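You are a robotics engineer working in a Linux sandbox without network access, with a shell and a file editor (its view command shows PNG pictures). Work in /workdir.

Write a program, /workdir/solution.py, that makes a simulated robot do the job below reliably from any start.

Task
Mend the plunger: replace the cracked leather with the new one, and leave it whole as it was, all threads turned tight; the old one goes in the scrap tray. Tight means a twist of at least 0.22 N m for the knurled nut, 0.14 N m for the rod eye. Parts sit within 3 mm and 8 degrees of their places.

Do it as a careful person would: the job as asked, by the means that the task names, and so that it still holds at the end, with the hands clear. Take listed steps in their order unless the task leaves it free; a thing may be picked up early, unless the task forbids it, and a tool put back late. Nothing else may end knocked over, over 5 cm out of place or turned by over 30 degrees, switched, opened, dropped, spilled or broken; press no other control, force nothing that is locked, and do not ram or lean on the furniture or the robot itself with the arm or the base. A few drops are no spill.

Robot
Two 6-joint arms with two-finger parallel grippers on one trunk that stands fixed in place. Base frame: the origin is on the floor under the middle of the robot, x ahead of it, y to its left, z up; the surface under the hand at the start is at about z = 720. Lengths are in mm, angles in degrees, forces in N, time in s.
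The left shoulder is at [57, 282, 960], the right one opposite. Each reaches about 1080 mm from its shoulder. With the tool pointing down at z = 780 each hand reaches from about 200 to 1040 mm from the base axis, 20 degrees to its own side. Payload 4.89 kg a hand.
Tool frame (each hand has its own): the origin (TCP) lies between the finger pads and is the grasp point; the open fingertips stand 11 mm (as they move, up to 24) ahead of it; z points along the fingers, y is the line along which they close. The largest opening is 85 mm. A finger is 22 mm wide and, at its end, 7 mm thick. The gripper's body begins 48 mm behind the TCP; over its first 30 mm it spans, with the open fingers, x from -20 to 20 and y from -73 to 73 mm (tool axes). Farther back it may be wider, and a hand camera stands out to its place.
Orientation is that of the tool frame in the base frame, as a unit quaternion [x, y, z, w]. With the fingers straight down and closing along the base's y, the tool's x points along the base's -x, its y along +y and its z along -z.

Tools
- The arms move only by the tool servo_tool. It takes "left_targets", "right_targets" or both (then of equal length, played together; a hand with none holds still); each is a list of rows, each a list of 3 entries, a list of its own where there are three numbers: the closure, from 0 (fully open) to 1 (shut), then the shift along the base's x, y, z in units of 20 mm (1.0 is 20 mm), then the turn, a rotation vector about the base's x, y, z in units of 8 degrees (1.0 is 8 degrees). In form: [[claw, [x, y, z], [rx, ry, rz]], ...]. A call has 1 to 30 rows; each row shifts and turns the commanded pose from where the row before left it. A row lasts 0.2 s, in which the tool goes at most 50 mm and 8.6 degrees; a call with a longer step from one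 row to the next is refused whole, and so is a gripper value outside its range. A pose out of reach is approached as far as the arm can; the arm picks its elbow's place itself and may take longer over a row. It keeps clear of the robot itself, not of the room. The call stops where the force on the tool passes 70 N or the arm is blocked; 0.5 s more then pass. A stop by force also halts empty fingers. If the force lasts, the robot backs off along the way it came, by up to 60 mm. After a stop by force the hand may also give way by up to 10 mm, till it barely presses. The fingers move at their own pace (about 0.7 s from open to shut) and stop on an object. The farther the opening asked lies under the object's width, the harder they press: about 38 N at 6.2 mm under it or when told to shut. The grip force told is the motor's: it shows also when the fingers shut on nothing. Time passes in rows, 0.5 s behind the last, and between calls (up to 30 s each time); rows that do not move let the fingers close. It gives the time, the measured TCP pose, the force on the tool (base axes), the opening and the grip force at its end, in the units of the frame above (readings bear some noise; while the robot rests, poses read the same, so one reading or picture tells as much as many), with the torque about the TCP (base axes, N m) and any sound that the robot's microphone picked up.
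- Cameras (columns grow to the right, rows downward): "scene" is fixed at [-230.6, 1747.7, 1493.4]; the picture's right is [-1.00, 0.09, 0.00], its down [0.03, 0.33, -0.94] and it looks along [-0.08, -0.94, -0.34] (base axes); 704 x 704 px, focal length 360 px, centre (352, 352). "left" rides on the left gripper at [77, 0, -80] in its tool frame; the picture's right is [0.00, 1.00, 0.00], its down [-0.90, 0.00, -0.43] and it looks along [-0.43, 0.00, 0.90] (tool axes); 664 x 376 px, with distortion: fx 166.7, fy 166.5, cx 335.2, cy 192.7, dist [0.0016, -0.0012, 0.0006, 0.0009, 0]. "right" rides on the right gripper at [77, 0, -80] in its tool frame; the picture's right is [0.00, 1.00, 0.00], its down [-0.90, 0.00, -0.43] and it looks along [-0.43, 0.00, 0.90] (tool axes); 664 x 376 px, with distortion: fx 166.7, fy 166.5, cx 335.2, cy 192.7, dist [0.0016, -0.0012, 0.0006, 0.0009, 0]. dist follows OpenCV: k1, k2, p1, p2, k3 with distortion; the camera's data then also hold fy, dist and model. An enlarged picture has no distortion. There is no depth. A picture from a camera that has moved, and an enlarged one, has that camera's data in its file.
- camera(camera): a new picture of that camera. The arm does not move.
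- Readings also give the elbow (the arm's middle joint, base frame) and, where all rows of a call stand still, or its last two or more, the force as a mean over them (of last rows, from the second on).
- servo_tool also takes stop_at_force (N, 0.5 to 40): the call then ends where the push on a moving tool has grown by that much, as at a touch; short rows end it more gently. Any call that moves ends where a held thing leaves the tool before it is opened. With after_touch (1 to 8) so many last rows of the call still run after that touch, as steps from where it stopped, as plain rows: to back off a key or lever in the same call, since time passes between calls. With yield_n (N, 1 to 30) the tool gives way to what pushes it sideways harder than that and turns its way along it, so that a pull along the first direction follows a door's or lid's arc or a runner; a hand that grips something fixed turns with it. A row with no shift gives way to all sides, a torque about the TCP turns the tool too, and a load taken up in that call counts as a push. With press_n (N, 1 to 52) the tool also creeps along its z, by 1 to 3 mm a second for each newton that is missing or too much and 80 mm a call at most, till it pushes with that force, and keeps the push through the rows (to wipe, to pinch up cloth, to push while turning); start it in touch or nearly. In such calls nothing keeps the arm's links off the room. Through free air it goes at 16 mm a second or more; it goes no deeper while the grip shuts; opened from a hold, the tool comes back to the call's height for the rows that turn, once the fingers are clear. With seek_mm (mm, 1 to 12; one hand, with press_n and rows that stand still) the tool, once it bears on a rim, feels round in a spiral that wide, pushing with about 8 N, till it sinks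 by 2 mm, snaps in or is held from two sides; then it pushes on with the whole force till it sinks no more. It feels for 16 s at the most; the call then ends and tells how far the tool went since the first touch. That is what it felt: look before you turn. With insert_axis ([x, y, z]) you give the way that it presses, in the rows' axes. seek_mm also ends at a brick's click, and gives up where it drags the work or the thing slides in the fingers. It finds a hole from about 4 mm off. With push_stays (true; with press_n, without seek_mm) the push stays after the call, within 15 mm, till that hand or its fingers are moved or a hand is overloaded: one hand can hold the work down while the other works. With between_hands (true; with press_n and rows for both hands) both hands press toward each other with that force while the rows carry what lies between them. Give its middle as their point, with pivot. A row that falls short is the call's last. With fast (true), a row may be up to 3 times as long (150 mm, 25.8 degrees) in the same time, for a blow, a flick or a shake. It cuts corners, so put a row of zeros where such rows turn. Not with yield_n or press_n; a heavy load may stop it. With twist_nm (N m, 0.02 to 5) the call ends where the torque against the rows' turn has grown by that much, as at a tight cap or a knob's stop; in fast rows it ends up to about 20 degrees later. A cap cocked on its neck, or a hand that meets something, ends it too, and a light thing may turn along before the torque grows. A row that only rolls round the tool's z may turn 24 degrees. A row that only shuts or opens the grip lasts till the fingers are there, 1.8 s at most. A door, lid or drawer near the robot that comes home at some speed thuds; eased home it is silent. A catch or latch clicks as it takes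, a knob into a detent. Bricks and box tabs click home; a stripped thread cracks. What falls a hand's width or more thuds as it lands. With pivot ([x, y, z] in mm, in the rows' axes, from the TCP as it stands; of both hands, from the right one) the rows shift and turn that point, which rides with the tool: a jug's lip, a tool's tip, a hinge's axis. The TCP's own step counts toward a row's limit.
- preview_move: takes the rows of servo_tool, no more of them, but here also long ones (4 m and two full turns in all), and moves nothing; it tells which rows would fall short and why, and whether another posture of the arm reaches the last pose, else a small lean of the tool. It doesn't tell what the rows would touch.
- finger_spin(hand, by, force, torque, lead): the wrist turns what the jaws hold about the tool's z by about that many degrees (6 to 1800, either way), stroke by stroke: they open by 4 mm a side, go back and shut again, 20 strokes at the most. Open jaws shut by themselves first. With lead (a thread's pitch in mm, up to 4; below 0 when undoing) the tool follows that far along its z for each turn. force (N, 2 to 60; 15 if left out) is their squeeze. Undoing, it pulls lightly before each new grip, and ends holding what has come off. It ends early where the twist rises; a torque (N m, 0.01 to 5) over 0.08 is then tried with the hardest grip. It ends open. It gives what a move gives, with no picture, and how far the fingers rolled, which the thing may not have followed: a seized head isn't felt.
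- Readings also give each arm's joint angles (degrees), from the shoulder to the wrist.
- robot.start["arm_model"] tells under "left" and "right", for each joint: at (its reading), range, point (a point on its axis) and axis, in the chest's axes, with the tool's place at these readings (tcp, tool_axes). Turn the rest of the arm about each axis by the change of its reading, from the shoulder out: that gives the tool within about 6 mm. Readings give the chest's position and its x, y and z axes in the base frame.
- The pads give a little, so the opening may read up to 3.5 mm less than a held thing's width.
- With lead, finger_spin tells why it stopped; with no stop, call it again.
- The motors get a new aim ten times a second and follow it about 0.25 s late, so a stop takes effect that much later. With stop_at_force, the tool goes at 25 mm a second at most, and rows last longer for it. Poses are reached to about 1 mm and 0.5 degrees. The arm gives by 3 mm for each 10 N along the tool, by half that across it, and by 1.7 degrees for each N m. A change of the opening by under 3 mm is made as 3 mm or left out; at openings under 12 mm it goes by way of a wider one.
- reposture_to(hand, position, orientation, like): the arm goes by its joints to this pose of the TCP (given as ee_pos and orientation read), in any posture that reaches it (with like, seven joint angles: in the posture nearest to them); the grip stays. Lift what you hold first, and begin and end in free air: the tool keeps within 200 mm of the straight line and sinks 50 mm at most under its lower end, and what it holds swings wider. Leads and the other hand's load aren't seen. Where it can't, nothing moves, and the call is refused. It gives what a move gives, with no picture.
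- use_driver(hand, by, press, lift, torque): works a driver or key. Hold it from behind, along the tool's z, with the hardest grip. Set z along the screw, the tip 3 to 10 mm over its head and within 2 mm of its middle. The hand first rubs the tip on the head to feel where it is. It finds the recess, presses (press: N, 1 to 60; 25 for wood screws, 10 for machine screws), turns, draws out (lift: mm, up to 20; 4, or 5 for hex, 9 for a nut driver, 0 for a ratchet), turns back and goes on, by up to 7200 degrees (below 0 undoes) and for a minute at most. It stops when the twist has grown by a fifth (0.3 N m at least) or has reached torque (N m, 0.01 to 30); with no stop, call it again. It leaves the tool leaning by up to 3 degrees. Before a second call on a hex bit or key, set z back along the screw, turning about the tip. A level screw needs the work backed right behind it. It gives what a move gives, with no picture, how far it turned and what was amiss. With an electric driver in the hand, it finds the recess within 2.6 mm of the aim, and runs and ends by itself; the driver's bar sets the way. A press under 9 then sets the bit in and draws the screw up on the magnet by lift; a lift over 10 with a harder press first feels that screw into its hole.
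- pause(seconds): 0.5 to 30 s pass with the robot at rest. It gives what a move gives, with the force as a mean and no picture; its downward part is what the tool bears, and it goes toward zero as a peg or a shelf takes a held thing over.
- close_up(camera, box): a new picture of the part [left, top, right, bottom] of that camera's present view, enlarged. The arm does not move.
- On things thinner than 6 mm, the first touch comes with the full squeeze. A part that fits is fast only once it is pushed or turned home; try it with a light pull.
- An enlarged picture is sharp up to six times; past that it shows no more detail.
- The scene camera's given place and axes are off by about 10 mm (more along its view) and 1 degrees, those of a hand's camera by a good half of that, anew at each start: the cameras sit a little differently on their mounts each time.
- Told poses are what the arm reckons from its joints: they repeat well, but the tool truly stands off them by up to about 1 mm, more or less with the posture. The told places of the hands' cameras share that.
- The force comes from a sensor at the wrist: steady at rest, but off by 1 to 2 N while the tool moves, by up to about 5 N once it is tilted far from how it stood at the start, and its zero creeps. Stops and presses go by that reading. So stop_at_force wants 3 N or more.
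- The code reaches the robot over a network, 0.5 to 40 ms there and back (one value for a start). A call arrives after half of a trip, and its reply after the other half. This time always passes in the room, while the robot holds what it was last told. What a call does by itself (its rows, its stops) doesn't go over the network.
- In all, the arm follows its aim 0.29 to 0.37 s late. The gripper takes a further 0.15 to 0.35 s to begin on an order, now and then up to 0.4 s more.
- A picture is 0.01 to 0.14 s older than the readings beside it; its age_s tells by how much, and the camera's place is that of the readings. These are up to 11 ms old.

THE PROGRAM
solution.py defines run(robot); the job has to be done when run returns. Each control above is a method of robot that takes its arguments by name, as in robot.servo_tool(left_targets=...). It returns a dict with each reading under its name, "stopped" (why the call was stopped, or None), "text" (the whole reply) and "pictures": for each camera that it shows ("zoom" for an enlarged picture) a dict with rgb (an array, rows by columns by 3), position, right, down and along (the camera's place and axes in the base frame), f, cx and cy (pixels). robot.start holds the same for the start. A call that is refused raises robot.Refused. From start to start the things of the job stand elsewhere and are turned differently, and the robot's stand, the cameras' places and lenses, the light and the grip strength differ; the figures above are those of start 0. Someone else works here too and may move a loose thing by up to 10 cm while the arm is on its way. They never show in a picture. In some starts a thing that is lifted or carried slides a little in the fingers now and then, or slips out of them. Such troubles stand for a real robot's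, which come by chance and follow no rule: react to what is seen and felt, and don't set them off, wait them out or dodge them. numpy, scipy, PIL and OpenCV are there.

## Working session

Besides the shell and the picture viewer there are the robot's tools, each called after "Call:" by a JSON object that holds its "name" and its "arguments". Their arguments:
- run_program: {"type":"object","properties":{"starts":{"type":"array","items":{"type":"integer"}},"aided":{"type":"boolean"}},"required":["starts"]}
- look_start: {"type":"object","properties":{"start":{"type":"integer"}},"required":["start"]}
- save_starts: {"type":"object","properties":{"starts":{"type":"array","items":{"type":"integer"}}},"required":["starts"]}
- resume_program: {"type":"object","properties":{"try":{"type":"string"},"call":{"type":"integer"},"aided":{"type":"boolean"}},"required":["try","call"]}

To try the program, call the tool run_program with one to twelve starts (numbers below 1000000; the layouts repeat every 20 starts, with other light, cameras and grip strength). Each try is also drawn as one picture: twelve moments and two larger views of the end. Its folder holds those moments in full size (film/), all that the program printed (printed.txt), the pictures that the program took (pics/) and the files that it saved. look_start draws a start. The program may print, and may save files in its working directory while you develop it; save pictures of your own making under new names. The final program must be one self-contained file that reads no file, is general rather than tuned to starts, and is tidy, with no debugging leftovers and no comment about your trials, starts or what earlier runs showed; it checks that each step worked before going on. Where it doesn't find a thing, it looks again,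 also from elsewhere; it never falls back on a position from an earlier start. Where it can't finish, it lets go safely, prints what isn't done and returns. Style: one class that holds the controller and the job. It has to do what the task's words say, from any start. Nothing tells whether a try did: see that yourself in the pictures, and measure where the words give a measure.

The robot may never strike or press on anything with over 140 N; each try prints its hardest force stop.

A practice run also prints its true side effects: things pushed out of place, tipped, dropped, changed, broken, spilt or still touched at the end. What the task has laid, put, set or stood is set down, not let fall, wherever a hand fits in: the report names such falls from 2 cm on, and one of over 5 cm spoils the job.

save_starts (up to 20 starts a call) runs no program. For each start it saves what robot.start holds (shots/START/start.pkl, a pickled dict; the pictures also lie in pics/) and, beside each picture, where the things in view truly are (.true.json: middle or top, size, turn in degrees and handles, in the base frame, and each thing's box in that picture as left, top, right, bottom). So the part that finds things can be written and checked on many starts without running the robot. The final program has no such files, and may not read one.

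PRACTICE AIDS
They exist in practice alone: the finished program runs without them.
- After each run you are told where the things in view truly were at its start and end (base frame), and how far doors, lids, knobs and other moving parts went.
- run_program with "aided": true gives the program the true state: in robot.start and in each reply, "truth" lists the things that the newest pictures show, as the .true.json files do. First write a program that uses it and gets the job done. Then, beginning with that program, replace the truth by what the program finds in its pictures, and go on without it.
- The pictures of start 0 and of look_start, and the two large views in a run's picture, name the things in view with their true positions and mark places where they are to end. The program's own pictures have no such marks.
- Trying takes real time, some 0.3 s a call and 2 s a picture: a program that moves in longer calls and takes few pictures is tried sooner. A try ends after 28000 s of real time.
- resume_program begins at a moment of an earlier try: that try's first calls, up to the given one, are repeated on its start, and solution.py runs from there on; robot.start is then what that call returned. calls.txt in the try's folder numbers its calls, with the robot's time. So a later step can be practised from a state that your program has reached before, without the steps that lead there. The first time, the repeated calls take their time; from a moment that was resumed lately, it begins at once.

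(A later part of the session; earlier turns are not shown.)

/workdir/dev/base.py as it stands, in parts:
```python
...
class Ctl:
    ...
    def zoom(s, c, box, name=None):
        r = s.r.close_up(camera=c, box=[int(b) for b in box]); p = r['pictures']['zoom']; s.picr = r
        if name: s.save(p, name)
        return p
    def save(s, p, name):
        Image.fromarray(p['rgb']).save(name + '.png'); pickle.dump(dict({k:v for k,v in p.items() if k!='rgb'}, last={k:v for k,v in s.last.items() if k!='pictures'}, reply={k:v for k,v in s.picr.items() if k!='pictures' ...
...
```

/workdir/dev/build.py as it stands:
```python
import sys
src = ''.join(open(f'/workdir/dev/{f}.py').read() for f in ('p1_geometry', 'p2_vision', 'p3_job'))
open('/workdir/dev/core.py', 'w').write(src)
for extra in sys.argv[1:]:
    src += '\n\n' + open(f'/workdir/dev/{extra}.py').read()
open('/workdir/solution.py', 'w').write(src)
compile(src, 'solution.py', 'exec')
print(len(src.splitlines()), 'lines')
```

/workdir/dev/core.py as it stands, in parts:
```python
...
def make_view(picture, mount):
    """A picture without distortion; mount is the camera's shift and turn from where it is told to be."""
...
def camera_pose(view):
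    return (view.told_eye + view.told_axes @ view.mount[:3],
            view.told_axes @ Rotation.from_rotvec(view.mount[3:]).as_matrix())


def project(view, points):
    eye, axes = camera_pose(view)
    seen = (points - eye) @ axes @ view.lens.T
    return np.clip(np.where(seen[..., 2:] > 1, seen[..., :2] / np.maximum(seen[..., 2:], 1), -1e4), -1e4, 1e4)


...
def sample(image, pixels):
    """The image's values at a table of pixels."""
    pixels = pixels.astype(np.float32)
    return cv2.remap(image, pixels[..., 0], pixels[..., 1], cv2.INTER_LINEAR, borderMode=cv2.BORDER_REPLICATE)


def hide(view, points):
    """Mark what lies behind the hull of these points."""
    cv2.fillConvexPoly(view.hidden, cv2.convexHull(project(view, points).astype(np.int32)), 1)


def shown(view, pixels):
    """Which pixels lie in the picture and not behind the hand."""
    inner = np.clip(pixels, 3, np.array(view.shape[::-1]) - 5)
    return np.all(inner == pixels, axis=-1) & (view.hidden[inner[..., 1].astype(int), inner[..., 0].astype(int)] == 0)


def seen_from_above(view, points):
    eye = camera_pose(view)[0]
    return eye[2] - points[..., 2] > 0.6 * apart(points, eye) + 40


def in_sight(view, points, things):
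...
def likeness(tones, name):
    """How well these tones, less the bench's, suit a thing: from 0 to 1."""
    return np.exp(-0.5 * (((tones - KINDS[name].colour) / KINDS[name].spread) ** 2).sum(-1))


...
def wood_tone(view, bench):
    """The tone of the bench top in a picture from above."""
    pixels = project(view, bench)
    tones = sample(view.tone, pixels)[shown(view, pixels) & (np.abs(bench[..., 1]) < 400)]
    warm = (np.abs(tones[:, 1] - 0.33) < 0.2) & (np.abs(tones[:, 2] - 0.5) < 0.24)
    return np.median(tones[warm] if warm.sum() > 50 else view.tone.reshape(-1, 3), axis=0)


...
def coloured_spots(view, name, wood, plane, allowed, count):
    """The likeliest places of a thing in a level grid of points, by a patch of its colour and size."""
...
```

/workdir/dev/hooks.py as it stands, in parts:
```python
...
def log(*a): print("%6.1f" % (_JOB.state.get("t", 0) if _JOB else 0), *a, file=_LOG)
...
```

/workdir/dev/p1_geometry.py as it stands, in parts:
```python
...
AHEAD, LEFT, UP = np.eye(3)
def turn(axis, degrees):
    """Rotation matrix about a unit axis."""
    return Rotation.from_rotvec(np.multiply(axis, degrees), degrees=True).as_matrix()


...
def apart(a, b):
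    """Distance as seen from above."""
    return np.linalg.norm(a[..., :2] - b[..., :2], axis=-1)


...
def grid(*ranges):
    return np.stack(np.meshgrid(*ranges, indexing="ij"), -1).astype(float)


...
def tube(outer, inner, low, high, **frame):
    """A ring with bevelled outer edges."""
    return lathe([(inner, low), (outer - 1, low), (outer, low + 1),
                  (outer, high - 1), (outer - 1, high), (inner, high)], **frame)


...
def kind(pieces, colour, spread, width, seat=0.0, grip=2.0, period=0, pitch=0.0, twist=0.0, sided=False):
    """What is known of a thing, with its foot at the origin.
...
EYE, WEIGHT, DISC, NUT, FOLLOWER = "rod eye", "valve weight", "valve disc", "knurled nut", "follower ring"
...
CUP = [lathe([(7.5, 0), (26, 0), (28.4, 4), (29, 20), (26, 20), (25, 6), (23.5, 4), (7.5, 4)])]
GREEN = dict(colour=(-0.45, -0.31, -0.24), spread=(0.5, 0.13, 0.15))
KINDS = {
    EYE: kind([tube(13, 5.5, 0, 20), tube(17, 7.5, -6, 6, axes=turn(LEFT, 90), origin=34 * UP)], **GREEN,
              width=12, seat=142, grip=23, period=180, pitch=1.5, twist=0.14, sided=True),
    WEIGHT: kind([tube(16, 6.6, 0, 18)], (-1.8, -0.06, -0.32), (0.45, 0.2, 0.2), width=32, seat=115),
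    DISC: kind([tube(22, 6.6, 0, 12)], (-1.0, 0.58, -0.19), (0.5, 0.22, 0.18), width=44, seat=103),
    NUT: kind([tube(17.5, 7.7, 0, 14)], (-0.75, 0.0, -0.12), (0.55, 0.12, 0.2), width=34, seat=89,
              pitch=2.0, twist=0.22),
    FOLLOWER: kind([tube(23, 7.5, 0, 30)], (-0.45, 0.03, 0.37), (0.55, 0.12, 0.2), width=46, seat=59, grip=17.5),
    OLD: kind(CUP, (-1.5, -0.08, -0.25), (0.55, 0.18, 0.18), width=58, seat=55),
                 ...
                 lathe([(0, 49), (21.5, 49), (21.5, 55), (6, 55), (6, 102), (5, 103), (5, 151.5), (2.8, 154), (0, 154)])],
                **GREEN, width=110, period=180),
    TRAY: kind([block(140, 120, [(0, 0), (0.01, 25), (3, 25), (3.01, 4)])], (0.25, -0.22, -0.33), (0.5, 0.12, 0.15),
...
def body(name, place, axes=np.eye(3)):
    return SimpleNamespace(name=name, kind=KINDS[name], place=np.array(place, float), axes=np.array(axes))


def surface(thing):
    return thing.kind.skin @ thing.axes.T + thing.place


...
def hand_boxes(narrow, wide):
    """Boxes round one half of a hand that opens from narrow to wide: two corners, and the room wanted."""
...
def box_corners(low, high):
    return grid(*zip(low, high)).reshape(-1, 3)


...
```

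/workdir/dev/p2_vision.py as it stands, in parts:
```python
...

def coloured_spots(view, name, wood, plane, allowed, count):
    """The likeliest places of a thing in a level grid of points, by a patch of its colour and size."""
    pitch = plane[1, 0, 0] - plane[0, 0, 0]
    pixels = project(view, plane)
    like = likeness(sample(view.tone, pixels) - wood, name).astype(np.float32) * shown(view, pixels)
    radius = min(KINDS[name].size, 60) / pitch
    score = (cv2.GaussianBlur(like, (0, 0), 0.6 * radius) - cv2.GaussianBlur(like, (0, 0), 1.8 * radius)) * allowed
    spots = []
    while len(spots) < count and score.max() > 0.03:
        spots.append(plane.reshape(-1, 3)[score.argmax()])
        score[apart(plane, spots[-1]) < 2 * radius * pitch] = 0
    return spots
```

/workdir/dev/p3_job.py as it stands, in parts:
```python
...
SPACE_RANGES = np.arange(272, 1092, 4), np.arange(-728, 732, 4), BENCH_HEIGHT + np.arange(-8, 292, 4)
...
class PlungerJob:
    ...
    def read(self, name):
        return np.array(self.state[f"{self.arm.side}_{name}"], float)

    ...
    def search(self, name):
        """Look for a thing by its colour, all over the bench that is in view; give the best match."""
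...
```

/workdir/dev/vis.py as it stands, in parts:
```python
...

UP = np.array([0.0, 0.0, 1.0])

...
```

View /tmp/m.png

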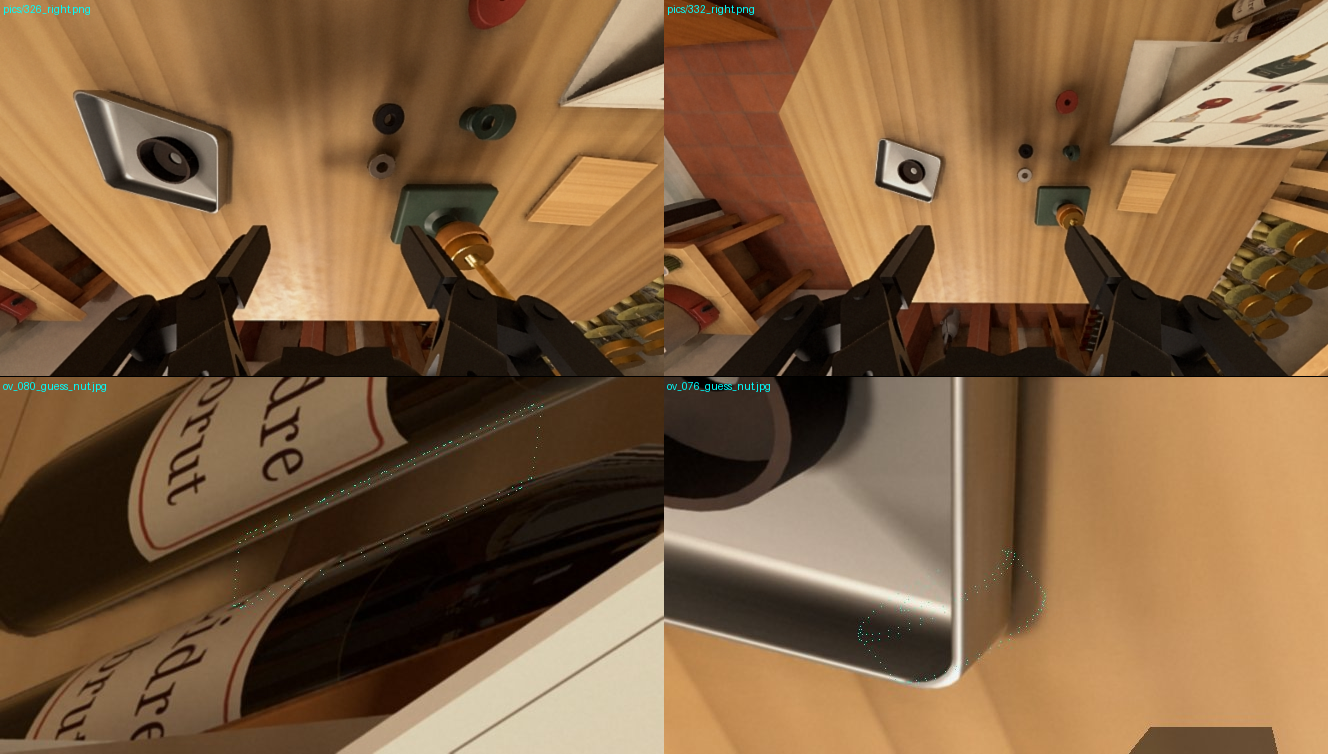

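```bash
cd /workdir && for s in 0 7 18; do echo == $s; grep -c REJECTED runs/013_start$s/log.txt; grep -E "start_thread|screw_down|tighten|lower>" runs/013_start$s/log.txt | awk '$1>440' | sed -E 's/ +/ /g; s/\[0.0, 0.0, //; s/0.0, 0.0, //' | cut -c1-150 | head -$([ $s = 0 ] && echo 70 || echo 0); done
```

```text
== 0
2
 443.2 lower>sink r 10 -14.6, 0.0] -> [643.6, -19.3, 798.3, -0.5, -35.2] F [-0.2, -0.2, 0.2] M [0.05, -0.08, 0.0] op 52.1 stopped in row 6 (right hand
 476.6 lower>sink r 39 -128.0, 0.0] -> [643.4, -20.0, 820.2, -0.1, -35.2] F [0.4, 0.7, -3.0] M [-0.07, 0.02, -0.05] op 46.5 stopped in row 3 (right ha
 507.6 lower>sink r 30 -86.2, 0.0] -> [649.2, -20.0, 845.9, -0.1, 0.0] F [0.3, 0.0, 0.1] M [0.01, -0.0, -0.11] op 33.5 stopped in row 23 (right hand):
 508.5 screw_down>start_thread r 1 -2.5, 0.0] -> [649.1, -20.0, 845.9, 0.0, 0.0] F [-0.8, -0.7, 4.1] M [0.0, 0.07, -0.3] op 33.5 
 511.5 start_thread>roll r 12 -0.5, -90.0] -> [649.7, -19.4, 845.5, -89.6, -0.1] F [2.8, 2.7, 3.4] M [-0.05, 0.03, 0.02] op 33.2 
 512.4 screw_down>start_thread r 1 2.5, 0.0] -> [649.7, -19.4, 845.5, -89.6, -0.1] F [4.3, 3.2, -3.1] M [0.05, -0.01, 0.0] op 33.2 
 513.8 start_thread>comes_free r 4 4.0, 0.0] -> [649.7, -19.4, 845.6, -89.7, -0.2] F [6.3, 5.0, -11.5] M [0.02, -0.1, -0.03] op 33.2 
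 514.6 start_thread>comes_free r 1 -4.0, 0.0] -> [649.7, -19.4, 845.6, -89.7, -0.2] F [4.1, 3.4, -3.2] M [0.01, -0.04, -0.03] op 33.2 
 525.7 screw_down>roll r 15 -1.9, -336.2] -> [648.7, -20.8, 844.8, -145.0, -0.4] F [0.1, 0.8, -0.6] M [0.04, 0.07, 0.05] op 34.4 
 538.0 screw_down>roll r 15 -1.9, -336.0] -> [649.1, -20.5, 842.2, -144.8, -0.2] F [-0.7, 0.2, 0.2] M [0.11, 0.02, -0.01] op 34.4 
 549.5 screw_down>roll r 15 -1.9, -335.9] -> [649.5, -20.0, 841.4, -144.8, 0.1] F [-0.1, 0.5, 0.4] M [-0.02, -0.01, 0.04] op 33.5 
 560.7 screw_down>roll r 15 -1.9, -335.6] -> [649.2, -20.4, 839.5, -144.6, 0.0] F [-0.3, 0.5, -0.6] M [0.08, -0.06, 0.05] op 33.2 
 571.7 screw_down>roll r 15 -1.9, -335.6] -> [649.8, -19.8, 836.9, -144.4, 0.1] F [4.0, 4.0, 0.2] M [0.01, -0.04, 0.04] op 33.2 
 582.7 screw_down>roll r 15 -1.9, -336.0] -> [650.2, -19.5, 835.2, -144.8, 0.4] F [4.0, 3.4, 0.3] M [-0.01, 0.03, 0.03] op 33.2 
 598.9 screw_down>roll r 26 -0.4, -75.0] -> [649.1, -19.1, 835.1, 125.7, -0.3] F [0.5, 0.3, 0.0] M [0.06, 0.12, -0.04] op 34.1 stopped in row 24 (righ
 600.2 tighten>roll r 3 0.0, -3.0] -> [649.2, -19.1, 835.0, 123.2, -0.3] F [0.6, -0.0, 0.6] M [-0.06, 0.22, 0.07] op 34.1 
 601.4 tighten>roll r 3 0.0, -3.0] -> [649.2, -19.1, 835.0, 120.2, -0.3] F [1.2, -0.0, 0.8] M [-0.12, 0.34, 0.1] op 34.1 
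 602.7 tighten>roll r 3 0.0, -3.0] -> [649.2, -19.0, 835.0, 117.3, -0.3] F [0.0, -0.4, 0.4] M [0.12, -0.03, 0.11] op 34.1 
 603.9 tighten>roll r 3 0.0, -3.0] -> [649.3, -19.0, 835.1, 114.1, -0.3] F [1.0, -0.4, 0.2] M [-0.04, 0.28, -0.03] op 33.5 
 605.1 tighten>roll r 3 0.0, -3.0] -> [649.3, -18.9, 835.0, 111.3, -0.3] F [1.2, 0.1, 0.1] M [0.04, 0.09, 0.22] op 33.2 
 606.4 tighten>roll r 3 0.0, -1.5] -> [649.3, -18.8, 835.0, 109.8, -0.3] F [-0.2, -0.6, 0.8] M [0.03, 0.06, 0.29] op 33.2 
 607.6 tighten>roll r 3 0.0, -1.5] -> [649.3, -18.7, 835.0, 108.6, -0.3] F [0.7, -0.2, 0.0] M [0.05, 0.01, 0.33] op 33.2 
 608.9 tighten>roll r 3 0.0, -1.5] -> [649.3, -18.9, 835.0, 107.0, -0.3] F [0.7, 2.0, 0.1] M [0.15, -0.18, 0.32] op 33.2 
 610.1 tighten>roll r 3 0.0, -1.5] -> [649.4, -18.9, 835.0, 105.5, -0.3] F [0.6, -0.6, 0.7] M [-0.03, 0.36, 0.38] op 33.2 
 611.4 tighten>roll r 3 0.0, -1.5] -> [649.4, -18.9, 835.0, 103.6, -0.3] F [0.2, -0.8, 1.1] M [-0.02, 0.38, 0.22] op 33.2 
 612.6 tighten>roll r 3 0.0, -1.5] -> [649.4, -18.9, 835.0, 102.5, -0.3] F [1.3, -0.1, 0.4] M [-0.04, 0.2, 0.34] op 33.2 
 613.8 tighten>roll r 3 0.0, -1.5] -> [649.5, -18.9, 835.0, 101.1, -0.3] F [0.6, -0.9, 1.1] M [0.04, 0.38, 0.43] op 33.2 
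 615.1 tighten>roll r 3 0.0, -1.5] -> [649.5, -18.7, 835.0, 99.9, -0.3] F [0.7, 0.3, 0.0] M [0.03, 0.07, 0.5] op 33.5 
 616.3 tighten>roll r 3 0.0, -1.5] -> [649.5, -19.0, 835.0, 98.4, -0.4] F [0.0, -1.8, 1.5] M [0.06, 0.25, 0.61] op 33.5 
 647.5 lower>sink r 32 -83.8, 0.0] -> [649.8, -20.9, 891.0, -0.1, 0.2] F [0.1, -0.2, 0.0] M [0.05, -0.03, -0.02] op 43.1 stopped in row 11 (right hand
 659.4 lower>sink r 10 -14.8, 0.0] -> [649.3, -20.7, 845.7, -0.6, -0.1] F [0.4, -0.4, 0.4] M [0.09, -0.03, -0.01] op 43.7 stopped in row 6 (right hand
 689.5 lower>sink r 29 -71.9, 0.0] -> [649.4, -20.7, 860.0, 0.3, 0.1] F [0.3, 0.2, -0.0] M [-0.05, 0.04, 0.01] op 31.9 stopped in row 23 (right hand):
 713.1 lower>sink r 17 -35.9, 0.0] -> [649.7, -20.4, 918.2, 91.6, 0.1] F [3.6, 0.0, -2.2] M [0.05, -0.03, 0.0] op 12.1 stopped in row 11 (right hand):
 714.0 screw_down>start_thread r 1 -2.5, 0.0] -> [649.7, -20.4, 918.2, 91.6, 0.1] F [2.7, -0.7, 4.0] M [0.04, 0.03, 0.01] op 12.1 
 717.0 start_thread>roll r 12 -0.4, -90.0] -> [649.2, -19.9, 917.8, 1.7, 0.1] F [0.1, -0.8, 4.1] M [-0.01, 0.14, 0.03] op 12.1 
 717.8 screw_down>start_thread r 1 2.5, 0.0] -> [649.2, -19.9, 917.8, 1.7, 0.1] F [0.7, 0.0, -2.3] M [0.01, 0.02, 0.02] op 12.1 
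 719.3 start_thread>comes_free r 4 4.0, 0.0] -> [649.2, -19.9, 917.8, 1.7, 0.2] F [0.2, 0.1, -14.9] M [0.03, 0.05, 0.03] op 12.1 
 720.1 start_thread>comes_free r 1 -4.0, 0.0] -> [649.2, -19.9, 917.8, 1.7, 0.2] F [-1.0, -1.0, -5.2] M [0.05, 0.12, 0.03] op 12.1 
 729.3 screw_down>roll r 14 -1.4, -326.5] -> [649.4, -20.2, 917.4, -144.8, 0.0] F [-0.2, 0.4, 0.3] M [0.04, -0.05, 0.01] op 12.1 
 740.8 screw_down>roll r 15 -1.4, -335.8] -> [649.0, -20.2, 916.5, -144.7, 0.3] F [-0.1, 0.0, -0.4] M [0.05, -0.06, 0.0] op 12.1 
 751.8 screw_down>roll r 15 -1.4, -336.0] -> [649.3, -20.3, 915.0, -145.0, -0.0] F [0.5, 3.8, 0.3] M [-0.05, -0.08, 0.02] op 12.1 
 763.6 screw_down>roll r 15 -1.4, -336.0] -> [649.3, -20.2, 913.7, -144.5, 0.2] F [-0.3, 0.8, 0.9] M [-0.07, -0.03, 0.03] op 12.1 
 774.6 screw_down>roll r 15 -1.4, -336.0] -> [649.2, -20.6, 912.0, -145.0, 0.1] F [-0.3, -0.5, 2.6] M [0.06, -0.07, 0.05] op 12.1 
 785.0 screw_down>roll r 10 -1.0, -234.5] -> [650.4, -20.4, 911.7, -43.3, 0.0] F [2.7, 0.8, 1.9] M [-0.08, 0.03, 0.04] op 12.1 
 787.8 screw_down>roll r 26 -0.3, -75.0] -> [650.1, -20.5, 911.6, -71.4, -0.1] F [-0.2, 0.5, 0.2] M [-0.05, -0.13, -0.1] op 12.1 stopped in row 11 (ri
 789.0 tighten>roll r 3 0.0, -3.0] -> [650.1, -20.5, 911.6, -73.9, -0.2] F [0.1, 0.1, -0.5] M [-0.05, -0.02, 0.15] op 12.1 
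 790.3 tighten>roll r 3 0.0, -1.5] -> [650.1, -20.6, 911.6, -75.0, 0.0] F [-0.4, 0.1, -0.6] M [-0.07, -0.08, 0.16] op 12.1 
 791.5 tighten>roll r 3 0.0, -1.5] -> [650.1, -20.6, 911.5, -76.8, 0.0] F [-0.3, 0.1, -0.3] M [-0.05, -0.06, 0.16] op 12.1 
 792.8 tighten>roll r 3 0.0, -1.5] -> [650.1, -20.6, 911.5, -78.2, 0.0] F [-0.4, -0.1, -0.9] M [-0.02, -0.08, 0.18] op 12.1 
 794.0 tighten>roll r 3 0.0, -1.5] -> [650.1, -20.6, 911.5, -79.8, 0.0] F [-0.3, -0.1, -0.7] M [-0.02, -0.03, 0.19] op 12.1 
 795.3 tighten>roll r 3 0.0, -1.5] -> [650.1, -20.6, 911.5, -81.1, 0.0] F [-0.2, 0.1, -0.4] M [-0.06, -0.04, 0.2] op 12.1 
 796.5 tighten>roll r 3 0.0, -1.5] -> [650.0, -20.6, 911.5, -82.8, 0.0] F [0.1, 0.4, -0.2] M [-0.1, 0.0, 0.25] op 12.1 
 797.8 tighten>roll r 3 0.0, -1.5] -> [650.0, -20.6, 911.5, -84.1, 0.0] F [-0.2, 0.4, -0.4] M [-0.1, -0.04, 0.27] op 12.1 
 799.0 tighten>roll r 3 0.0, -1.5] -> [650.0, -20.6, 911.5, -85.5, 0.0] F [-0.4, 0.2, -0.3] M [-0.07, -0.1, 0.27] op 12.1 
 800.2 tighten>roll r 3 0.0, -1.5] -> [650.0, -20.6, 911.5, -87.2, 0.0] F [-0.5, 0.6, -0.3] M [-0.12, -0.09, 0.26] op 12.1 
 801.5 tighten>roll r 3 0.0, -1.5] -> [650.0, -20.6, 911.5, -88.9, 0.0] F [-0.1, 0.5, -0.2] M [-0.1, -0.02, 0.26] op 12.1 
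 802.7 tighten>roll r 3 0.0, -1.5] -> [650.0, -20.6, 911.5, -90.2, 0.0] F [0.3, 0.5, -0.1] M [-0.09, 0.04, 0.25] op 12.1 
 804.0 tighten>roll r 3 0.0, -1.5] -> [650.0, -20.6, 911.5, -90.9, 0.0] F [0.5, -0.1, 0.0] M [-0.03, 0.04, 0.69] op 12.4 
== 7
2
== 18
2
```

```bash
cd /workdir && for s in 0 7 18; do echo == $s; grep -E "tighten|RELEASED" runs/013_start$s/log.txt | awk '$1>440' | sed -E 's/.*tighten.*-> \[[^,]*, [^,]*, [^,]*, ([^,]*),.*M \[[^,]*, [^,]*, ([^]]*)\].*/\1:\2/' | tr '\n' ' ' | sed -E 's/ +[0-9.]+ RELEASED/\nRELEASED/g' | cut -c1-400; echo; done; grep -h "check_hold" runs/013_start*/log.txt | grep fit | awk '{print $4,$5,$6}' | sort | awk '{a[$1" "$2]=a[$1" "$2]" "$3} END{for(k in a) print k, a[k]}'; grep -h "guess plunger" runs/013_start*/log.txt | sed -E 's/.*score \[([0-9.]+).*/\1/' | sort -n | head -12 | tr '\n' ' '
```

```text
== 0

RELEASED new leather err [-0.6, 0.5, -0.8] slant 0.6/0
RELEASED follower ring err [-1.8, 0.1, 0.3] slant 0.1/0 123.2:0.07 120.2:0.1 117.3:0.11 114.1:-0.03 111.3:0.22 109.8:0.29 108.6:0.33 107.0:0.32 105.5:0.38 103.6:0.22 102.5:0.34 101.1:0.43 99.9:0.5 98.4:0.61
RELEASED knurled nut err [-0.5, 0.8, -0.2] slant 0.2/0
RELEASED valve disc err [-1.2, 0.5, -0.8] slant 0.6/0
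RELEASED valve weight err [-0.8, 0.3, -0.2] slant 0.2/0 -73.9:0.15 -75.0:0.16 -76.8:0.16 -78.2:0.18 -79.8:0.19 -81.1:0.2 -82.8:0.25 -84.1:0.27 -85.5:0.27 -87.2:0.26 -88.9:0.26 -90.2:0.25 -90.9:0.69
RELEASED rod eye err [-0.0, -0.7, 0.7] slant 0.1/0 

== 7

RELEASED follower ring err [-0.3, 0.1, 0.2] slant 0.0/0 116.8:0.14 114.1:0.21 111.2:0.43 110.0:0.5 108.3:0.57
RELEASED knurled nut err [0.3, -0.1, -0.1] slant 0.0/0
RELEASED valve disc err [-0.5, -0.2, -0.3] slant 0.2/0
RELEASED valve weight err [-0.3, -0.2, 0.9] slant 0.4/0 -76.2:0.16 -77.7:0.18 -79.1:0.2 -80.3:0.2 -82.1:0.2 -83.4:0.23 -85.2:0.24 -86.3:0.23 -88.1:0.25 -89.4:0.24 -91.0:0.26 -91.8:0.76
RELEASED rod eye err [0.1, 0.6, 0.2] slant 0.3/0 

== 18

RELEASED new leather err [0.1, 0.4, -1.6] slant 0.6/0
RELEASED follower ring err [-2.0, 0.6, 0.5] slant 0.0/0 52.0:0.18 48.8:0.33 47.3:0.31 45.9:0.41 44.6:0.39 42.8:0.31 41.3:0.24 40.1:0.45 38.9:0.5 37.2:0.46 35.7:0.39 34.1:0.44 32.5:0.37 31.1:0.38 29.5:0.35 28.0:0.26 26.3:0.28 24.8:0.21 21.9:0.12 18.8:0.11 15.5:0.01 12.6:0.2 10.2:0.46 8.6:0.5 7.3:0.53
RELEASED knurled nut err [-0.6, -0.1, -0.4] slant 0.4/0
RELEASED valve disc err [-0.7, -0.3, -0.8] slant 0.4/0
RELEASED valve weight err [-0.6, -0.2, -0.1] slant 0.3/0 -78.2:0.17 -79.4:0.18 -81.2:0.19 -82.5:0.19 -84.2:0.22 -85.5:0.24 -87.1:0.26 -88.3:0.25 -90.0:0.25 -91.6:0.25 -93.1:0.25 -93.7:0.64
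RELEASED rod eye err [-0.1, 1.0, 0.4] slant 0.3/0 

knurled nut  0.71 0.72 0.75 0.76 0.79 0.81 0.83 0.84 0.85 0.86 0.87 0.87 0.89 0.89
valve disc  0.79 0.79 0.83 0.85 0.86 0.87 0.87 0.87 0.88 0.88 0.89 0.89 0.9 0.9 0.91
follower ring  0.79 0.79 0.8 0.8 0.81 0.82 0.84 0.84 0.84 0.84 0.85 0.85 0.85 0.85 0.87 0.88
new leather  0.63 0.66 0.69 0.72 0.72 0.72 0.73 0.74 0.74 0.75 0.76 0.76
valve weight  0.83 0.84 0.85 0.85 0.86 0.87 0.87 0.88 0.89 0.9 0.9 0.91 0.92 0.92
cracked leather  0.7 0.7 0.74 0.76 0.78 0.78 0.83 0.83
0.26 0.35 0.38 0.39 0.57 0.59 0.6 0.62 0.62 0.62 0.63 0.63 
```

```bash
cd /workdir && cat runs/013_start3/pics/326_right.json | head -c 900; echo; ls runs/013_start0/pics | grep -c "right.png"; ls runs/013_start0/pics | grep -c "zoom.png"; ls runs/013_start0 | grep -v ov_; cat dev/t7.py; grep -h REJECTED runs/013_start{0,18}/log.txt | cut -c1-150; grep -h calibrate runs/013_start*/log.txt | grep fit | cut -c1-200
```

```text
{"position": [578.4, -89.8, 944.5], "right": [0.001, 1.0, -0.0026], "down": [0.8627, 0.0005, 0.5057], "along": [0.5057, -0.0026, -0.8627], "f": 166.7, "cx": 335.2, "cy": 192.7, "fy": 166.5, "dist": [0.0016, -0.0012, 0.0006, 0.0009, 0], "model": "radial", "age_s": 0.02}
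22
92
calls.txt
film
film.png
log.txt
pics
printed.txt
solution.py
import sys,pickle,json,os; sys.path.insert(0,'dev')
import numpy as np, cv2, core as C
from types import SimpleNamespace as NS
H={k:np.zeros((2,200,200)) for k in ('leaf','wood')}
ims=[]
for n in sorted(map(int,os.listdir('shots'))):
    d=pickle.load(open(f'shots/{n}/start.pkl','rb')); T={}
    for c in ('left','right','scene'):
        for t in json.load(open(f'shots/{n}/pics/000_{c}.true.json'))['things']: T[t['name']]=t
    if 'pump leaflet' not in T: continue
    S=np.r_[T['cracked leather']['centre'][:2],720]; L=np.array(T['pump leaflet']['centre']); sg=np.sign(L[0]-S[0])
    print(n,(L-S)[:2],T['pump leaflet']['yaw'],(np.array(T['new leather']['centre'])-S)[:2].round(),end=' | ')
    j=C.PlungerJob(NS(start=d))
    P=np.array([[L[0]+a*96,L[1]+b*208,720] for a in(-1,1) for b in (-1,1)]+[[L[0]+sg*85,L[1]+b*208,985] for b in (-1,1)])
    for arm in j.arms:
        j.arm=arm; v=j.masked(C.make_view(d['pictures'][arm.side],arm.mount)); w=C.wood_tone(v,j.space[4:26,20:53,0])
        m=np.zeros(v.shape,np.uint8); cv2.fillConvexPoly(m,cv2.convexHull(C.project(v,P).astype(np.int32)),1)
        b=np.zeros(v.shape,np.uint8); cv2.fillConvexPoly(b,cv2.convexHull(C.project(v,np.array([[x,S[1]+y,720] for x in (360,S[0]-90) for y in (-400,400)])).astype(np.int32)),1)
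        b=(b>0)&(cv2.dilate(m,np.ones((15,15)))==0)&(v.hidden==0); m=(cv2.erode(m,np.ones((13,13)))>0)&(v.hidden==0)
        t=cv2.GaussianBlur(v.tone,(0,0),2)-w
        for k,mm in (('leaf',m),('wood',b)):
            for c in (1,2): H[k][c-1]+=np.histogram2d(-t[mm][:,0],t[mm][:,c],200,[[-1,1.5],[-.5,.5]])[0]
        if n>20 and n%20 in (3,14) and arm.side=='left': ims.append(np.clip(np.exp(v.log)-12,0,255).astype(np.uint8)[:280:1,200:,::-1])
out=np.hstack([np.dstack([np.log1p(H['wood'][c])*30,np.log1p(H['wood'][c])*15,np.log1p(H['leaf'][c])*30]) for c in (0,1)]).clip(0,255).astype(np.uint8)
out=cv2.resize(out,None,fx=3,fy=3,interpolation=0)
for z in np.arange(-1,1.5,.5): cv2.line(out,(0,int((z+1)*240)),(1200,int((z+1)*240)),(90,90,90)); cv2.putText(out,'%.1f'%-z,(2,int((z+1)*240)+12),0,.4,(255,255,255))
for c in (0,1):
    for z in np.arange(-.4,.5,.1): x=int(c*600+(z+.5)*600); cv2.line(out,(x,0),(x,600),(70,70,70)); cv2.putText(out,'%.1f'%z,(x,590),0,.4,(255,255,255))
cv2.imwrite('/tmp/m.png',out); cv2.imwrite('/tmp/m2.png',np.vstack([np.hstack(ims[i:i+3]) for i in range(0,12,3)]))
   1.7   guess plunger stand #2 n 9 score [0.38, 0.33, 0.32] colour 0.46 at [734.7, 299.3, 720.0] REJECTED cpu 1.3
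   1.7   guess plunger stand #3 n 9 score [0.39, 0.34, 0.33] colour 0.44 at [869.3, -176.5, 720.0] REJECTED cpu 1.3
   1.8   guess plunger stand #2 n 9 score [0.26, 0.25, 0.25] colour 0.48 at [742.0, 363.5, 720.0] REJECTED cpu 1.3
   1.8   guess plunger stand #3 n 9 score [0.35, 0.25, 0.23] colour 0.31 at [258.3, -63.4, 720.0] REJECTED cpu 0.9
  21.6   fit calibrate plunger stand 0.78 moved [-4.3, 7.4, -1.4] err [-0.8, -0.5, -1.4] slant 0.0/0 [0.0337, -3.9714, -3.4321, -0.0037, 0.0019, 0.0028]
  21.6   fit calibrate plunger stand 0.78 moved [0.0, 0.0, -0.1] err [-0.8, -0.5, -1.4] slant 0.0/0 [-0.0141, -4.1023, -3.3974, -0.004, 0.0021, 0.0027]
  21.6   fit calibrate plunger stand 0.76 moved [-0.1, -0.1, 0.0] err [-0.9, -0.5, 0.0] slant 0.0/0 [0.4271, -2.6229, -4.3902, -0.0009, 0.0005, 0.0046]
  21.5   fit calibrate plunger stand 0.72 moved [6.0, -5.2, -1.2] err [-0.5, 0.3, -1.2] slant 0.0/0 [1.0234, 0.1927, 2.7096, -0.0095, -0.0109, 0.0003]
  21.5   fit calibrate plunger stand 0.72 moved [0.0, -0.0, -0.1] err [-0.5, 0.2, -1.3] slant 0.0/0 [1.0862, 0.0193, 2.7705, -0.01, -0.0112, 0.0008]
  21.5   fit calibrate plunger stand 0.7 moved [-0.2, -0.0, 0.0] err [-0.6, 0.2, 0.0] slant 0.0/0 [1.1494, 1.0308, 1.6695, -0.0084, -0.0114, -0.0003]
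 378.2   fit calibrate plunger stand 0.68 moved [-0.2, 0.8, -1.3] err [-0.8, 1.0, -1.3] slant 0.0/0 [4.7668, -0.6187, -0.9865, -0.01, 0.0012, -0.0046]
 378.2   fit calibrate plunger stand 0.68 moved [0.0, -0.0, -0.2] err [-0.8, 1.0, -1.5] slant 0.0/0 [5.1238, -0.6853, -0.7714, -0.0098, -0.0003, -0.0044]
 378.2   fit calibrate plunger stand 0.69 moved [-0.1, -0.1, 0.0] err [-0.8, 0.8, -0.0] slant 0.0/0 [5.8221, 0.3737, -0.6606, -0.0083, -0.0032, -0.0065]
  18.8   fit calibrate plunger stand 0.79 moved [4.5, 0.1, 0.5] err [-0.4, -0.2, 0.5] slant 0.0/0 [-0.9636, 2.0513, 9.0824, -0.0063, 0.0046, -0.0012]
  18.8   fit calibrate plunger stand 0.79 moved [0.0, 0.0, -0.0] err [-0.4, -0.1, 0.5] slant 0.0/0 [-1.0316, 2.0417, 9.1354, -0.0063, 0.0048, -0.0018]
  18.8   fit calibrate plunger stand 0.79 moved [0.1, 0.0, 0.0] err [-0.4, -0.1, 0.0] slant 0.0/0 [-1.1526, 1.6112, 9.5195, -0.0072, 0.0054, -0.0018]
  18.8   fit calibrate plunger stand 0.75 moved [5.9, 4.4, 0.1] err [0.7, -0.3, 0.1] slant 0.0/0 [0.2371, -1.373, -6.6189, -0.0053, -0.0015, -0.0035]
  18.8   fit calibrate plunger stand 0.75 moved [-0.0, 0.0, -0.1] err [0.7, -0.2, 0.0] slant 0.0/0 [0.1902, -1.3531, -6.5679, -0.005, -0.0012, -0.0039]
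  18.8   fit calibrate plunger stand 0.74 moved [0.0, 0.0, 0.0] err [0.7, -0.2, -0.0] slant 0.0/0 [0.2576, -1.2924, -6.5613, -0.0048, -0.0014, -0.0035]
```

```bash
cd /workdir && cat > dev/t10.py <<'EOF'
import sys,json,glob,re; sys.path.insert(0,'dev')
import numpy as np, cv2, core as C
from PIL import Image
def load(p):
    d=json.load(open(p[:-4]+'.json')); d['rgb']=np.array(Image.open(p).convert('RGB')); return d
if __name__=='__main__':
  space=C.grid(*(s[2::5] for s in C.SPACE_RANGES)); tiles=[]
  for run in sorted(glob.glob('runs/013_*')):
    L=open(run+'/log.txt').read().splitlines(); pos={}; cur=None
    for l in L:
        m=re.search(r'PLAN (.*) (bench|rod|scrap tray) ',l)
        if m: cur=m.groups()
        if 'lower>sink' in l and cur[1]=='bench':
            p=np.array(eval(re.search(r'-> (\[.*?\])',l)[1])); pos[cur[0]]=p
    mount=np.array(eval(re.findall(r'\[.*?\]',[l for l in L if 'fit calibrate' in l][2])[-1]))
    for f in sorted(glob.glob(run+'/pics/*_right.png')):
        v=C.make_view(load(f),mount); w=C.wood_tone(v,space[:,:,0]); n=int(f.split('/')[-1][:3])
        if not 200<n<335: continue
        p=pos[C.NUT][:2] if not('start3' in run and n>320) else [668,-30]
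        t=C.body(C.NUT,[*p,720]); pts=C.surface(t); pts=pts[C.in_sight(v,pts,[t])]
        if len(pts)<20: continue
        px=C.project(v,pts); c=px.mean(0); px+=.15*(c-px); tone=C.sample(v.tone,px[None])[0]-w
        e=C.camera_pose(v)[0]-t.place
        print(run[-8:],n,'el %.0f d %.0f'%(np.degrees(np.arctan2(e[2],np.hypot(*e[:2]))),np.linalg.norm(e)),np.median(tone,0).round(2),np.percentile(tone,[15,85],axis=0).round(2).tolist() if 0 else '', 'like %.2f'%C.likeness(tone,C.NUT).mean(), 'wood',w.round(2))
        im=np.clip(np.exp(v.log)-12,0,255).astype(np.uint8); tiles.append(cv2.resize(cv2.getRectSubPix(im,(60,60),tuple(map(float,c))),(120,120)))
  tiles+=[tiles[0]*0]*(-len(tiles)%10)
  Image.fromarray(np.vstack([np.hstack(tiles[i:i+10]) for i in range(0,len(tiles),10)])).save('/tmp/m.png')
EOF
python3 dev/t10.py
```

```text
3_start0 326 el 59 d 265 [ 0.12 -0.14 -0.28]  like 0.26 wood [4.84 0.3  0.46]
3_start3 216 el 51 d 332 [ 0.06 -0.14 -0.28]  like 0.31 wood [4.97 0.29 0.44]
3_start3 238 el 50 d 333 [ 0.07 -0.14 -0.27]  like 0.31 wood [4.97 0.29 0.44]
3_start3 261 el 32 d 407 [-0.46  0.04  0.04]  like 0.41 wood [4.9  0.28 0.43]
3_start3 290 el 34 d 392 [ 0.39 -0.23 -0.35]  like 0.23 wood [4.83 0.29 0.43]
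3_start3 314 el 51 d 332 [ 0.01 -0.13 -0.28]  like 0.33 wood [5.02 0.28 0.44]
3_start3 326 el 65 d 240 [-0.56 -0.04 -0.18]  like 0.76 wood [4.88 0.3  0.44]
3_start3 332 el 73 d 422 [ 0.   -0.12 -0.24]  like 0.25 wood [4.88 0.29 0.44]
3_start7 312 el 59 d 266 [ 0.02 -0.14 -0.29]  like 0.27 wood [5.02 0.36 0.5 ]
3_start7 325 el 59 d 266 [-0.1   0.02 -0.02]  like 0.42 wood [4.82 0.36 0.5 ]
3_start7 330 el 78 d 225 [-0.04  0.01 -0.02]  like 0.38 wood [4.86 0.38 0.53]
3_start7 332 el 78 d 225 [-0.03  0.01 -0.02]  like 0.37 wood [4.9  0.38 0.53]
```

View /tmp/m.png

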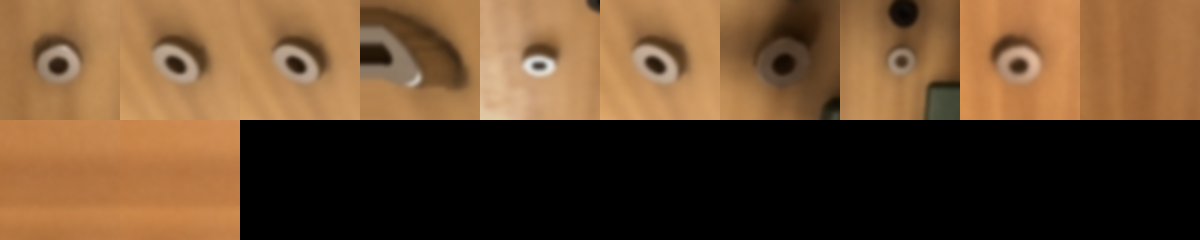

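```bash
cd /workdir && cat > dev/t11.py <<'EOF'
import sys,json,glob,re; sys.path.insert(0,'dev')
import numpy as np, cv2, core as C
from t10 import load
space=C.grid(*(s[2::5] for s in C.SPACE_RANGES)); R={}; T={}
for run in sorted(glob.glob('runs/01[13]_*')):
    L=open(run+'/log.txt').read().splitlines(); span={}; cur=None
    calls=[(float(l.split()[1]),l.split()[3]) for l in open(run+'/calls.txt')]
    times=[t for t,k in calls if k=='camera']
    for l in L:
        m=re.search(r'PLAN (.*) (bench|rod|scrap tray) ',l); t=float(l.split()[0])
        if m:
            cur=m.groups()
            if cur[0] in span: span[cur[0]][2]=min(span[cur[0]][2],t+1)
        if 'lower>sink' in l and cur[1]=='bench':
            p=np.array(eval(re.search(r'-> (\[.*?\])',l)[1])); p[0]+=6.3*(abs(p[4])>20); span[cur[0]]=[p,t,1e9]
    cal=[l for l in L if 'fit calibrate' in l]
    mount=np.array(eval(re.findall(r'\[.*?\]',cal[2])[-1]))
    files=sorted(f for f in glob.glob(run+'/pics/*.png') if re.search('_(right|left)',f) and '000_' not in f)
    assert len(files)==len(times),(run,len(files),len(times))
    for f,t in zip(files,times):
        if 'left' in f: continue
        v=C.make_view(load(f),mount); w=C.wood_tone(v,space[:,:,0])
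        for lo,hi,_ in C.hand_boxes(85,85)[:3]:
            A=v.told_axes@np.array([[0,-.9,-.43],[1,0,0],[0,-.43,.9]]).T; tcp=v.told_eye-A@[77,0,-80]
            for sd in (-1,1): C.hide(v,C.box_corners(lo,hi)*[1,sd,1]@A.T+tcp)
        for name,(p,t0,t1) in span.items():
            if not t0<t<t1: continue
            plane=C.grid(*C.SPACE_RANGES[:2],[720+min(C.KINDS[name].height/2,20)])[:,:,0]; q=np.r_[p[:2],plane[0,0,2]]
            if not (C.shown(v,C.project(v,q[None]))[0] and C.seen_from_above(v,q)): continue
            sp=C.coloured_spots(v,name,w,plane,C.seen_from_above(v,plane),8)
            d=[C.apart(s,q) for s in sp]; r=next((k for k,x in enumerate(d) if x<22),-1); R.setdefault(name,[]).append(r)
            th=C.body(name,[*p[:2],720]); pts=C.surface(th); pts=pts[C.in_sight(v,pts,[th])]
            if len(pts)>20:
                px=C.project(v,pts); px+=.15*(px.mean(0)-px); T.setdefault(name,[]).append(np.median(C.sample(v.tone,px[None])[0],0)-w)
            if r<0 or r>2: print('  ',f[5:],name,r)
for k in R: print(k,R[k],'\n    ',np.percentile(T[k],[10,50,90],axis=0).round(2).tolist(),C.KINDS[k].colour)
EOF
python3 dev/t11.py
```

```text
   011_start18/pics/105_right.png rod eye 4
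   011_start7/pics/365_right.png follower ring -1
   013_start0/pics/103_right.png rod eye 4
   013_start0/pics/118_right.png rod eye 4
   013_start0/pics/142_right.png rod eye 4
   013_start0/pics/164_right.png rod eye 4
   013_start0/pics/226_right.png rod eye 4
   013_start0/pics/250_right.png rod eye 4
   013_start0/pics/276_right.png rod eye -1
   013_start0/pics/302_right.png rod eye 4
   013_start0/pics/326_right.png knurled nut 4
   013_start0/pics/405_right.png rod eye 4
   013_start0/pics/432_right.png rod eye 4
   013_start0/pics/454_right.png rod eye 4
   013_start18/pics/103_right.png rod eye 4
   013_start18/pics/128_right.png rod eye 4
   013_start18/pics/151_right.png rod eye 4
   013_start18/pics/213_right.png rod eye 4
   013_start18/pics/235_right.png rod eye 4
   013_start3/pics/106_right.png rod eye 6
   013_start3/pics/130_right.png rod eye 6
   013_start3/pics/153_right.png rod eye 6
   013_start3/pics/216_right.png rod eye 6
   013_start3/pics/216_right.png knurled nut -1
   013_start3/pics/238_right.png rod eye 6
   013_start3/pics/238_right.png valve weight 3
   013_start3/pics/238_right.png knurled nut -1
   013_start3/pics/261_right.png rod eye -1
   013_start3/pics/314_right.png rod eye 5
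   013_start3/pics/314_right.png knurled nut -1
   013_start3/pics/326_right.png rod eye 5
   013_start3/pics/332_right.png rod eye -1
   013_start7/pics/102_right.png rod eye 4
   013_start7/pics/125_right.png rod eye 4
   013_start7/pics/149_right.png rod eye 4
   013_start7/pics/212_right.png rod eye 4
   013_start7/pics/236_right.png rod eye 4
   013_start7/pics/262_right.png rod eye -1
   013_start7/pics/287_right.png rod eye 4
   013_start7/pics/312_right.png knurled nut -1
   013_start7/pics/330_right.png rod eye 4
   013_start7/pics/332_right.png rod eye 4
   013_start7/pics/401_right.png rod eye 4
   013_start7/pics/423_right.png rod eye 4
   013_start7/pics/447_right.png rod eye 4
rod eye [4, 4, 4, 4, 4, 4, 4, -1, 4, 0, 4, 4, 4, 4, 4, 4, 4, 4, 6, 6, 6, 6, 6, -1, 5, 5, -1, 4, 4, 4, 4, 4, -1, 4, 2, 1, 4, 4, 4, 4, 4] 
     [[-1.12, -0.27, -0.22], [-0.65, -0.24, -0.17], [-0.53, -0.15, -0.09]] [-0.45 -0.31 -0.24]
follower ring [-1, 0, 0, 0, 0, 0] 
     [[-0.32, 0.01, 0.26], [-0.09, 0.02, 0.31], [-0.04, 0.07, 0.36]] [-0.45  0.03  0.37]
valve weight [0, 0, 0, 0, 2, 0, 0, 0, 0, 0, 0, 0, 1, 1, 1, 3, 1, 1, 0, 0, 0, 0, 0, 0, 2, 0, 0, 0, 2, 1, 0, 0] 
     [[-1.83, -0.1, -0.31], [-1.61, -0.04, -0.25], [-1.04, 0.02, -0.18]] [-1.8  -0.06 -0.32]
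valve disc [0, 0, 0, 0, 0, 0, 0, 0, 0, 0, 0, 0, 0, 0, 0, 0, 0] 
     [[-0.36, 0.44, -0.24], [-0.3, 0.46, -0.24], [-0.26, 0.54, -0.16]] [-1.    0.58 -0.19]
knurled nut [4, -1, -1, -1, -1] 
     [[0.02, -0.14, -0.29], [0.06, -0.14, -0.28], [0.1, -0.14, -0.28]] [-0.75  0.   -0.12]
```

```bash
cd /workdir && python3 - <<'EOF'
p='dev/p1_geometry.py'; s=open(p).read()
s=s.replace('''GREEN = dict(colour=(-0.45, -0.31, -0.24), spread=(0.5, 0.13, 0.15))
''','')
s=s.replace('''    EYE: kind([tube(13, 5.5, 0, 20), tube(17, 7.5, -6, 6, axes=turn(LEFT, 90), origin=34 * UP)], **GREEN,
              width=12,''','''    EYE: kind([tube(13, 5.5, 0, 20), tube(17, 7.5, -6, 6, axes=turn(LEFT, 90), origin=34 * UP)],
              (-0.65, -0.27, -0.2), (0.55, 0.13, 0.15),
              width=12,''')
s=s.replace("                **GREEN, width=110","                (-0.45, -0.31, -0.24), (0.5, 0.13, 0.15), width=110")
s=s.replace("(-1.8, -0.06, -0.32), (0.45, 0.2, 0.2)","(-1.7, -0.06, -0.29), (0.5, 0.18, 0.18)")
s=s.replace("(-1.0, 0.58, -0.19), (0.5, 0.22, 0.18)","(-0.65, 0.52, -0.21), (0.6, 0.2, 0.18)")
s=s.replace("(-0.75, 0.0, -0.12), (0.55, 0.12, 0.2)","(-0.25, -0.1, -0.24), (0.6, 0.11, 0.14)")
s=s.replace("(-0.45, 0.03, 0.37), (0.55, 0.12, 0.2)","(-0.3, 0.03, 0.35), (0.55, 0.12, 0.17)")
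open(p,'w').write(s)
p='dev/p2_vision.py'; s=open(p).read()
a=s.index('def coloured_spots')
s=s[:a]+'''def coloured_spots(view, name, wood, plane, odds, others):
    """Yield the likeliest places of a thing in a level grid of points, by a patch of its colour and size.

    odds: how likely each point is beforehand. others: known things, whose colour counts for little.
    """
    pitch, pixels = plane[1, 0, 0] - plane[0, 0, 0], project(view, plane)
    tones = sample(view.tone, pixels) - wood
    unlike_wood = 1 - np.exp(-0.5 * ((tones / [1.0, 0.06, 0.09]) ** 2).sum(-1))
    like = likeness(tones, name) * unlike_wood * shown(view, pixels)
    known = SimpleNamespace(**{**vars(view), "hidden": view.hidden.copy()})
    for thing in others:
        for piece in thing.kind.pieces:
            hide(known, 1.08 * piece.skin @ thing.axes.T + thing.place)
    like *= np.where(shown(known, pixels), 1, 0.2)
    radius = min(KINDS[name].size, 60) / pitch
    score = (cv2.GaussianBlur(like, (0, 0), 0.6 * radius) - cv2.GaussianBlur(like, (0, 0), 1.8 * radius)) * odds
    while score.max() > 0.005:
        spot = plane.reshape(-1, 3)[score.argmax()]
        score[apart(plane, spot) < 2 * radius * pitch] = 0
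        yield spot
'''
open(p,'w').write(s)
s=open('dev/t11.py').read()
s=s.replace("sp=C.coloured_spots(v,name,w,plane,C.seen_from_above(v,plane),8)","import itertools; oth=[C.body(n2,[*p2[:2],720]) for n2,(p2,a2,b2) in span.items() if n2!=name and a2<t<b2]+[C.body(C.STAND,S)]+[C.body(n2,S+C.UP*C.KINDS[n2].seat) for n2 in (C.OLD,*C.ABOVE_LEATHER) if n2 not in span or not span[n2][1]<t<span[n2][2]]; sp=list(itertools.islice(C.coloured_spots(v,name,w,plane,C.seen_from_above(v,plane),oth),8))")
s=s.replace("    cal=[l","    S=np.r_[{'0':[650,-20],'3':[750,70],'7':[700,-170],'18':[700,30]}[run.split('start')[1]],720.]\n    cal=[l")
open('dev/t11.py','w').write(s)
EOF
python3 dev/build.py && python3 dev/t11.py
```

```text
1290 lines
   011_start7/pics/365_right.png follower ring -1
   013_start0/pics/276_right.png rod eye -1
   013_start3/pics/261_right.png rod eye -1
   013_start7/pics/262_right.png rod eye -1
rod eye [1, 0, 0, 0, 0, 0, 0, -1, 0, 0, 0, 0, 0, 0, 0, 0, 0, 0, 1, 1, 1, 1, 1, -1, 1, 0, 1, 0, 0, 0, 0, 0, -1, 0, 1, 1, 0, 0, 0, 0, 0] 
     [[-1.12, -0.27, -0.22], [-0.65, -0.24, -0.17], [-0.53, -0.15, -0.09]] [-0.65 -0.27 -0.2 ]
follower ring [-1, 0, 0, 0, 0, 0] 
     [[-0.32, 0.01, 0.26], [-0.09, 0.02, 0.31], [-0.04, 0.07, 0.36]] [-0.3   0.03  0.35]
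valve weight [0, 0, 0, 0, 0, 0, 0, 0, 0, 0, 0, 0, 0, 0, 0, 0, 1, 0, 0, 0, 0, 0, 0, 0, 0, 0, 0, 0, 1, 1, 0, 0] 
     [[-1.83, -0.1, -0.31], [-1.61, -0.04, -0.25], [-1.04, 0.02, -0.18]] [-1.7  -0.06 -0.29]
valve disc [0, 0, 0, 0, 0, 0, 0, 0, 0, 0, 0, 0, 0, 0, 0, 0, 0] 
     [[-0.36, 0.44, -0.24], [-0.3, 0.46, -0.24], [-0.26, 0.54, -0.16]] [-0.65  0.52 -0.21]
knurled nut [0, 1, 1, 1, 0] 
     [[0.02, -0.14, -0.29], [0.06, -0.14, -0.28], [0.1, -0.14, -0.28]] [-0.25 -0.1  -0.24]
```

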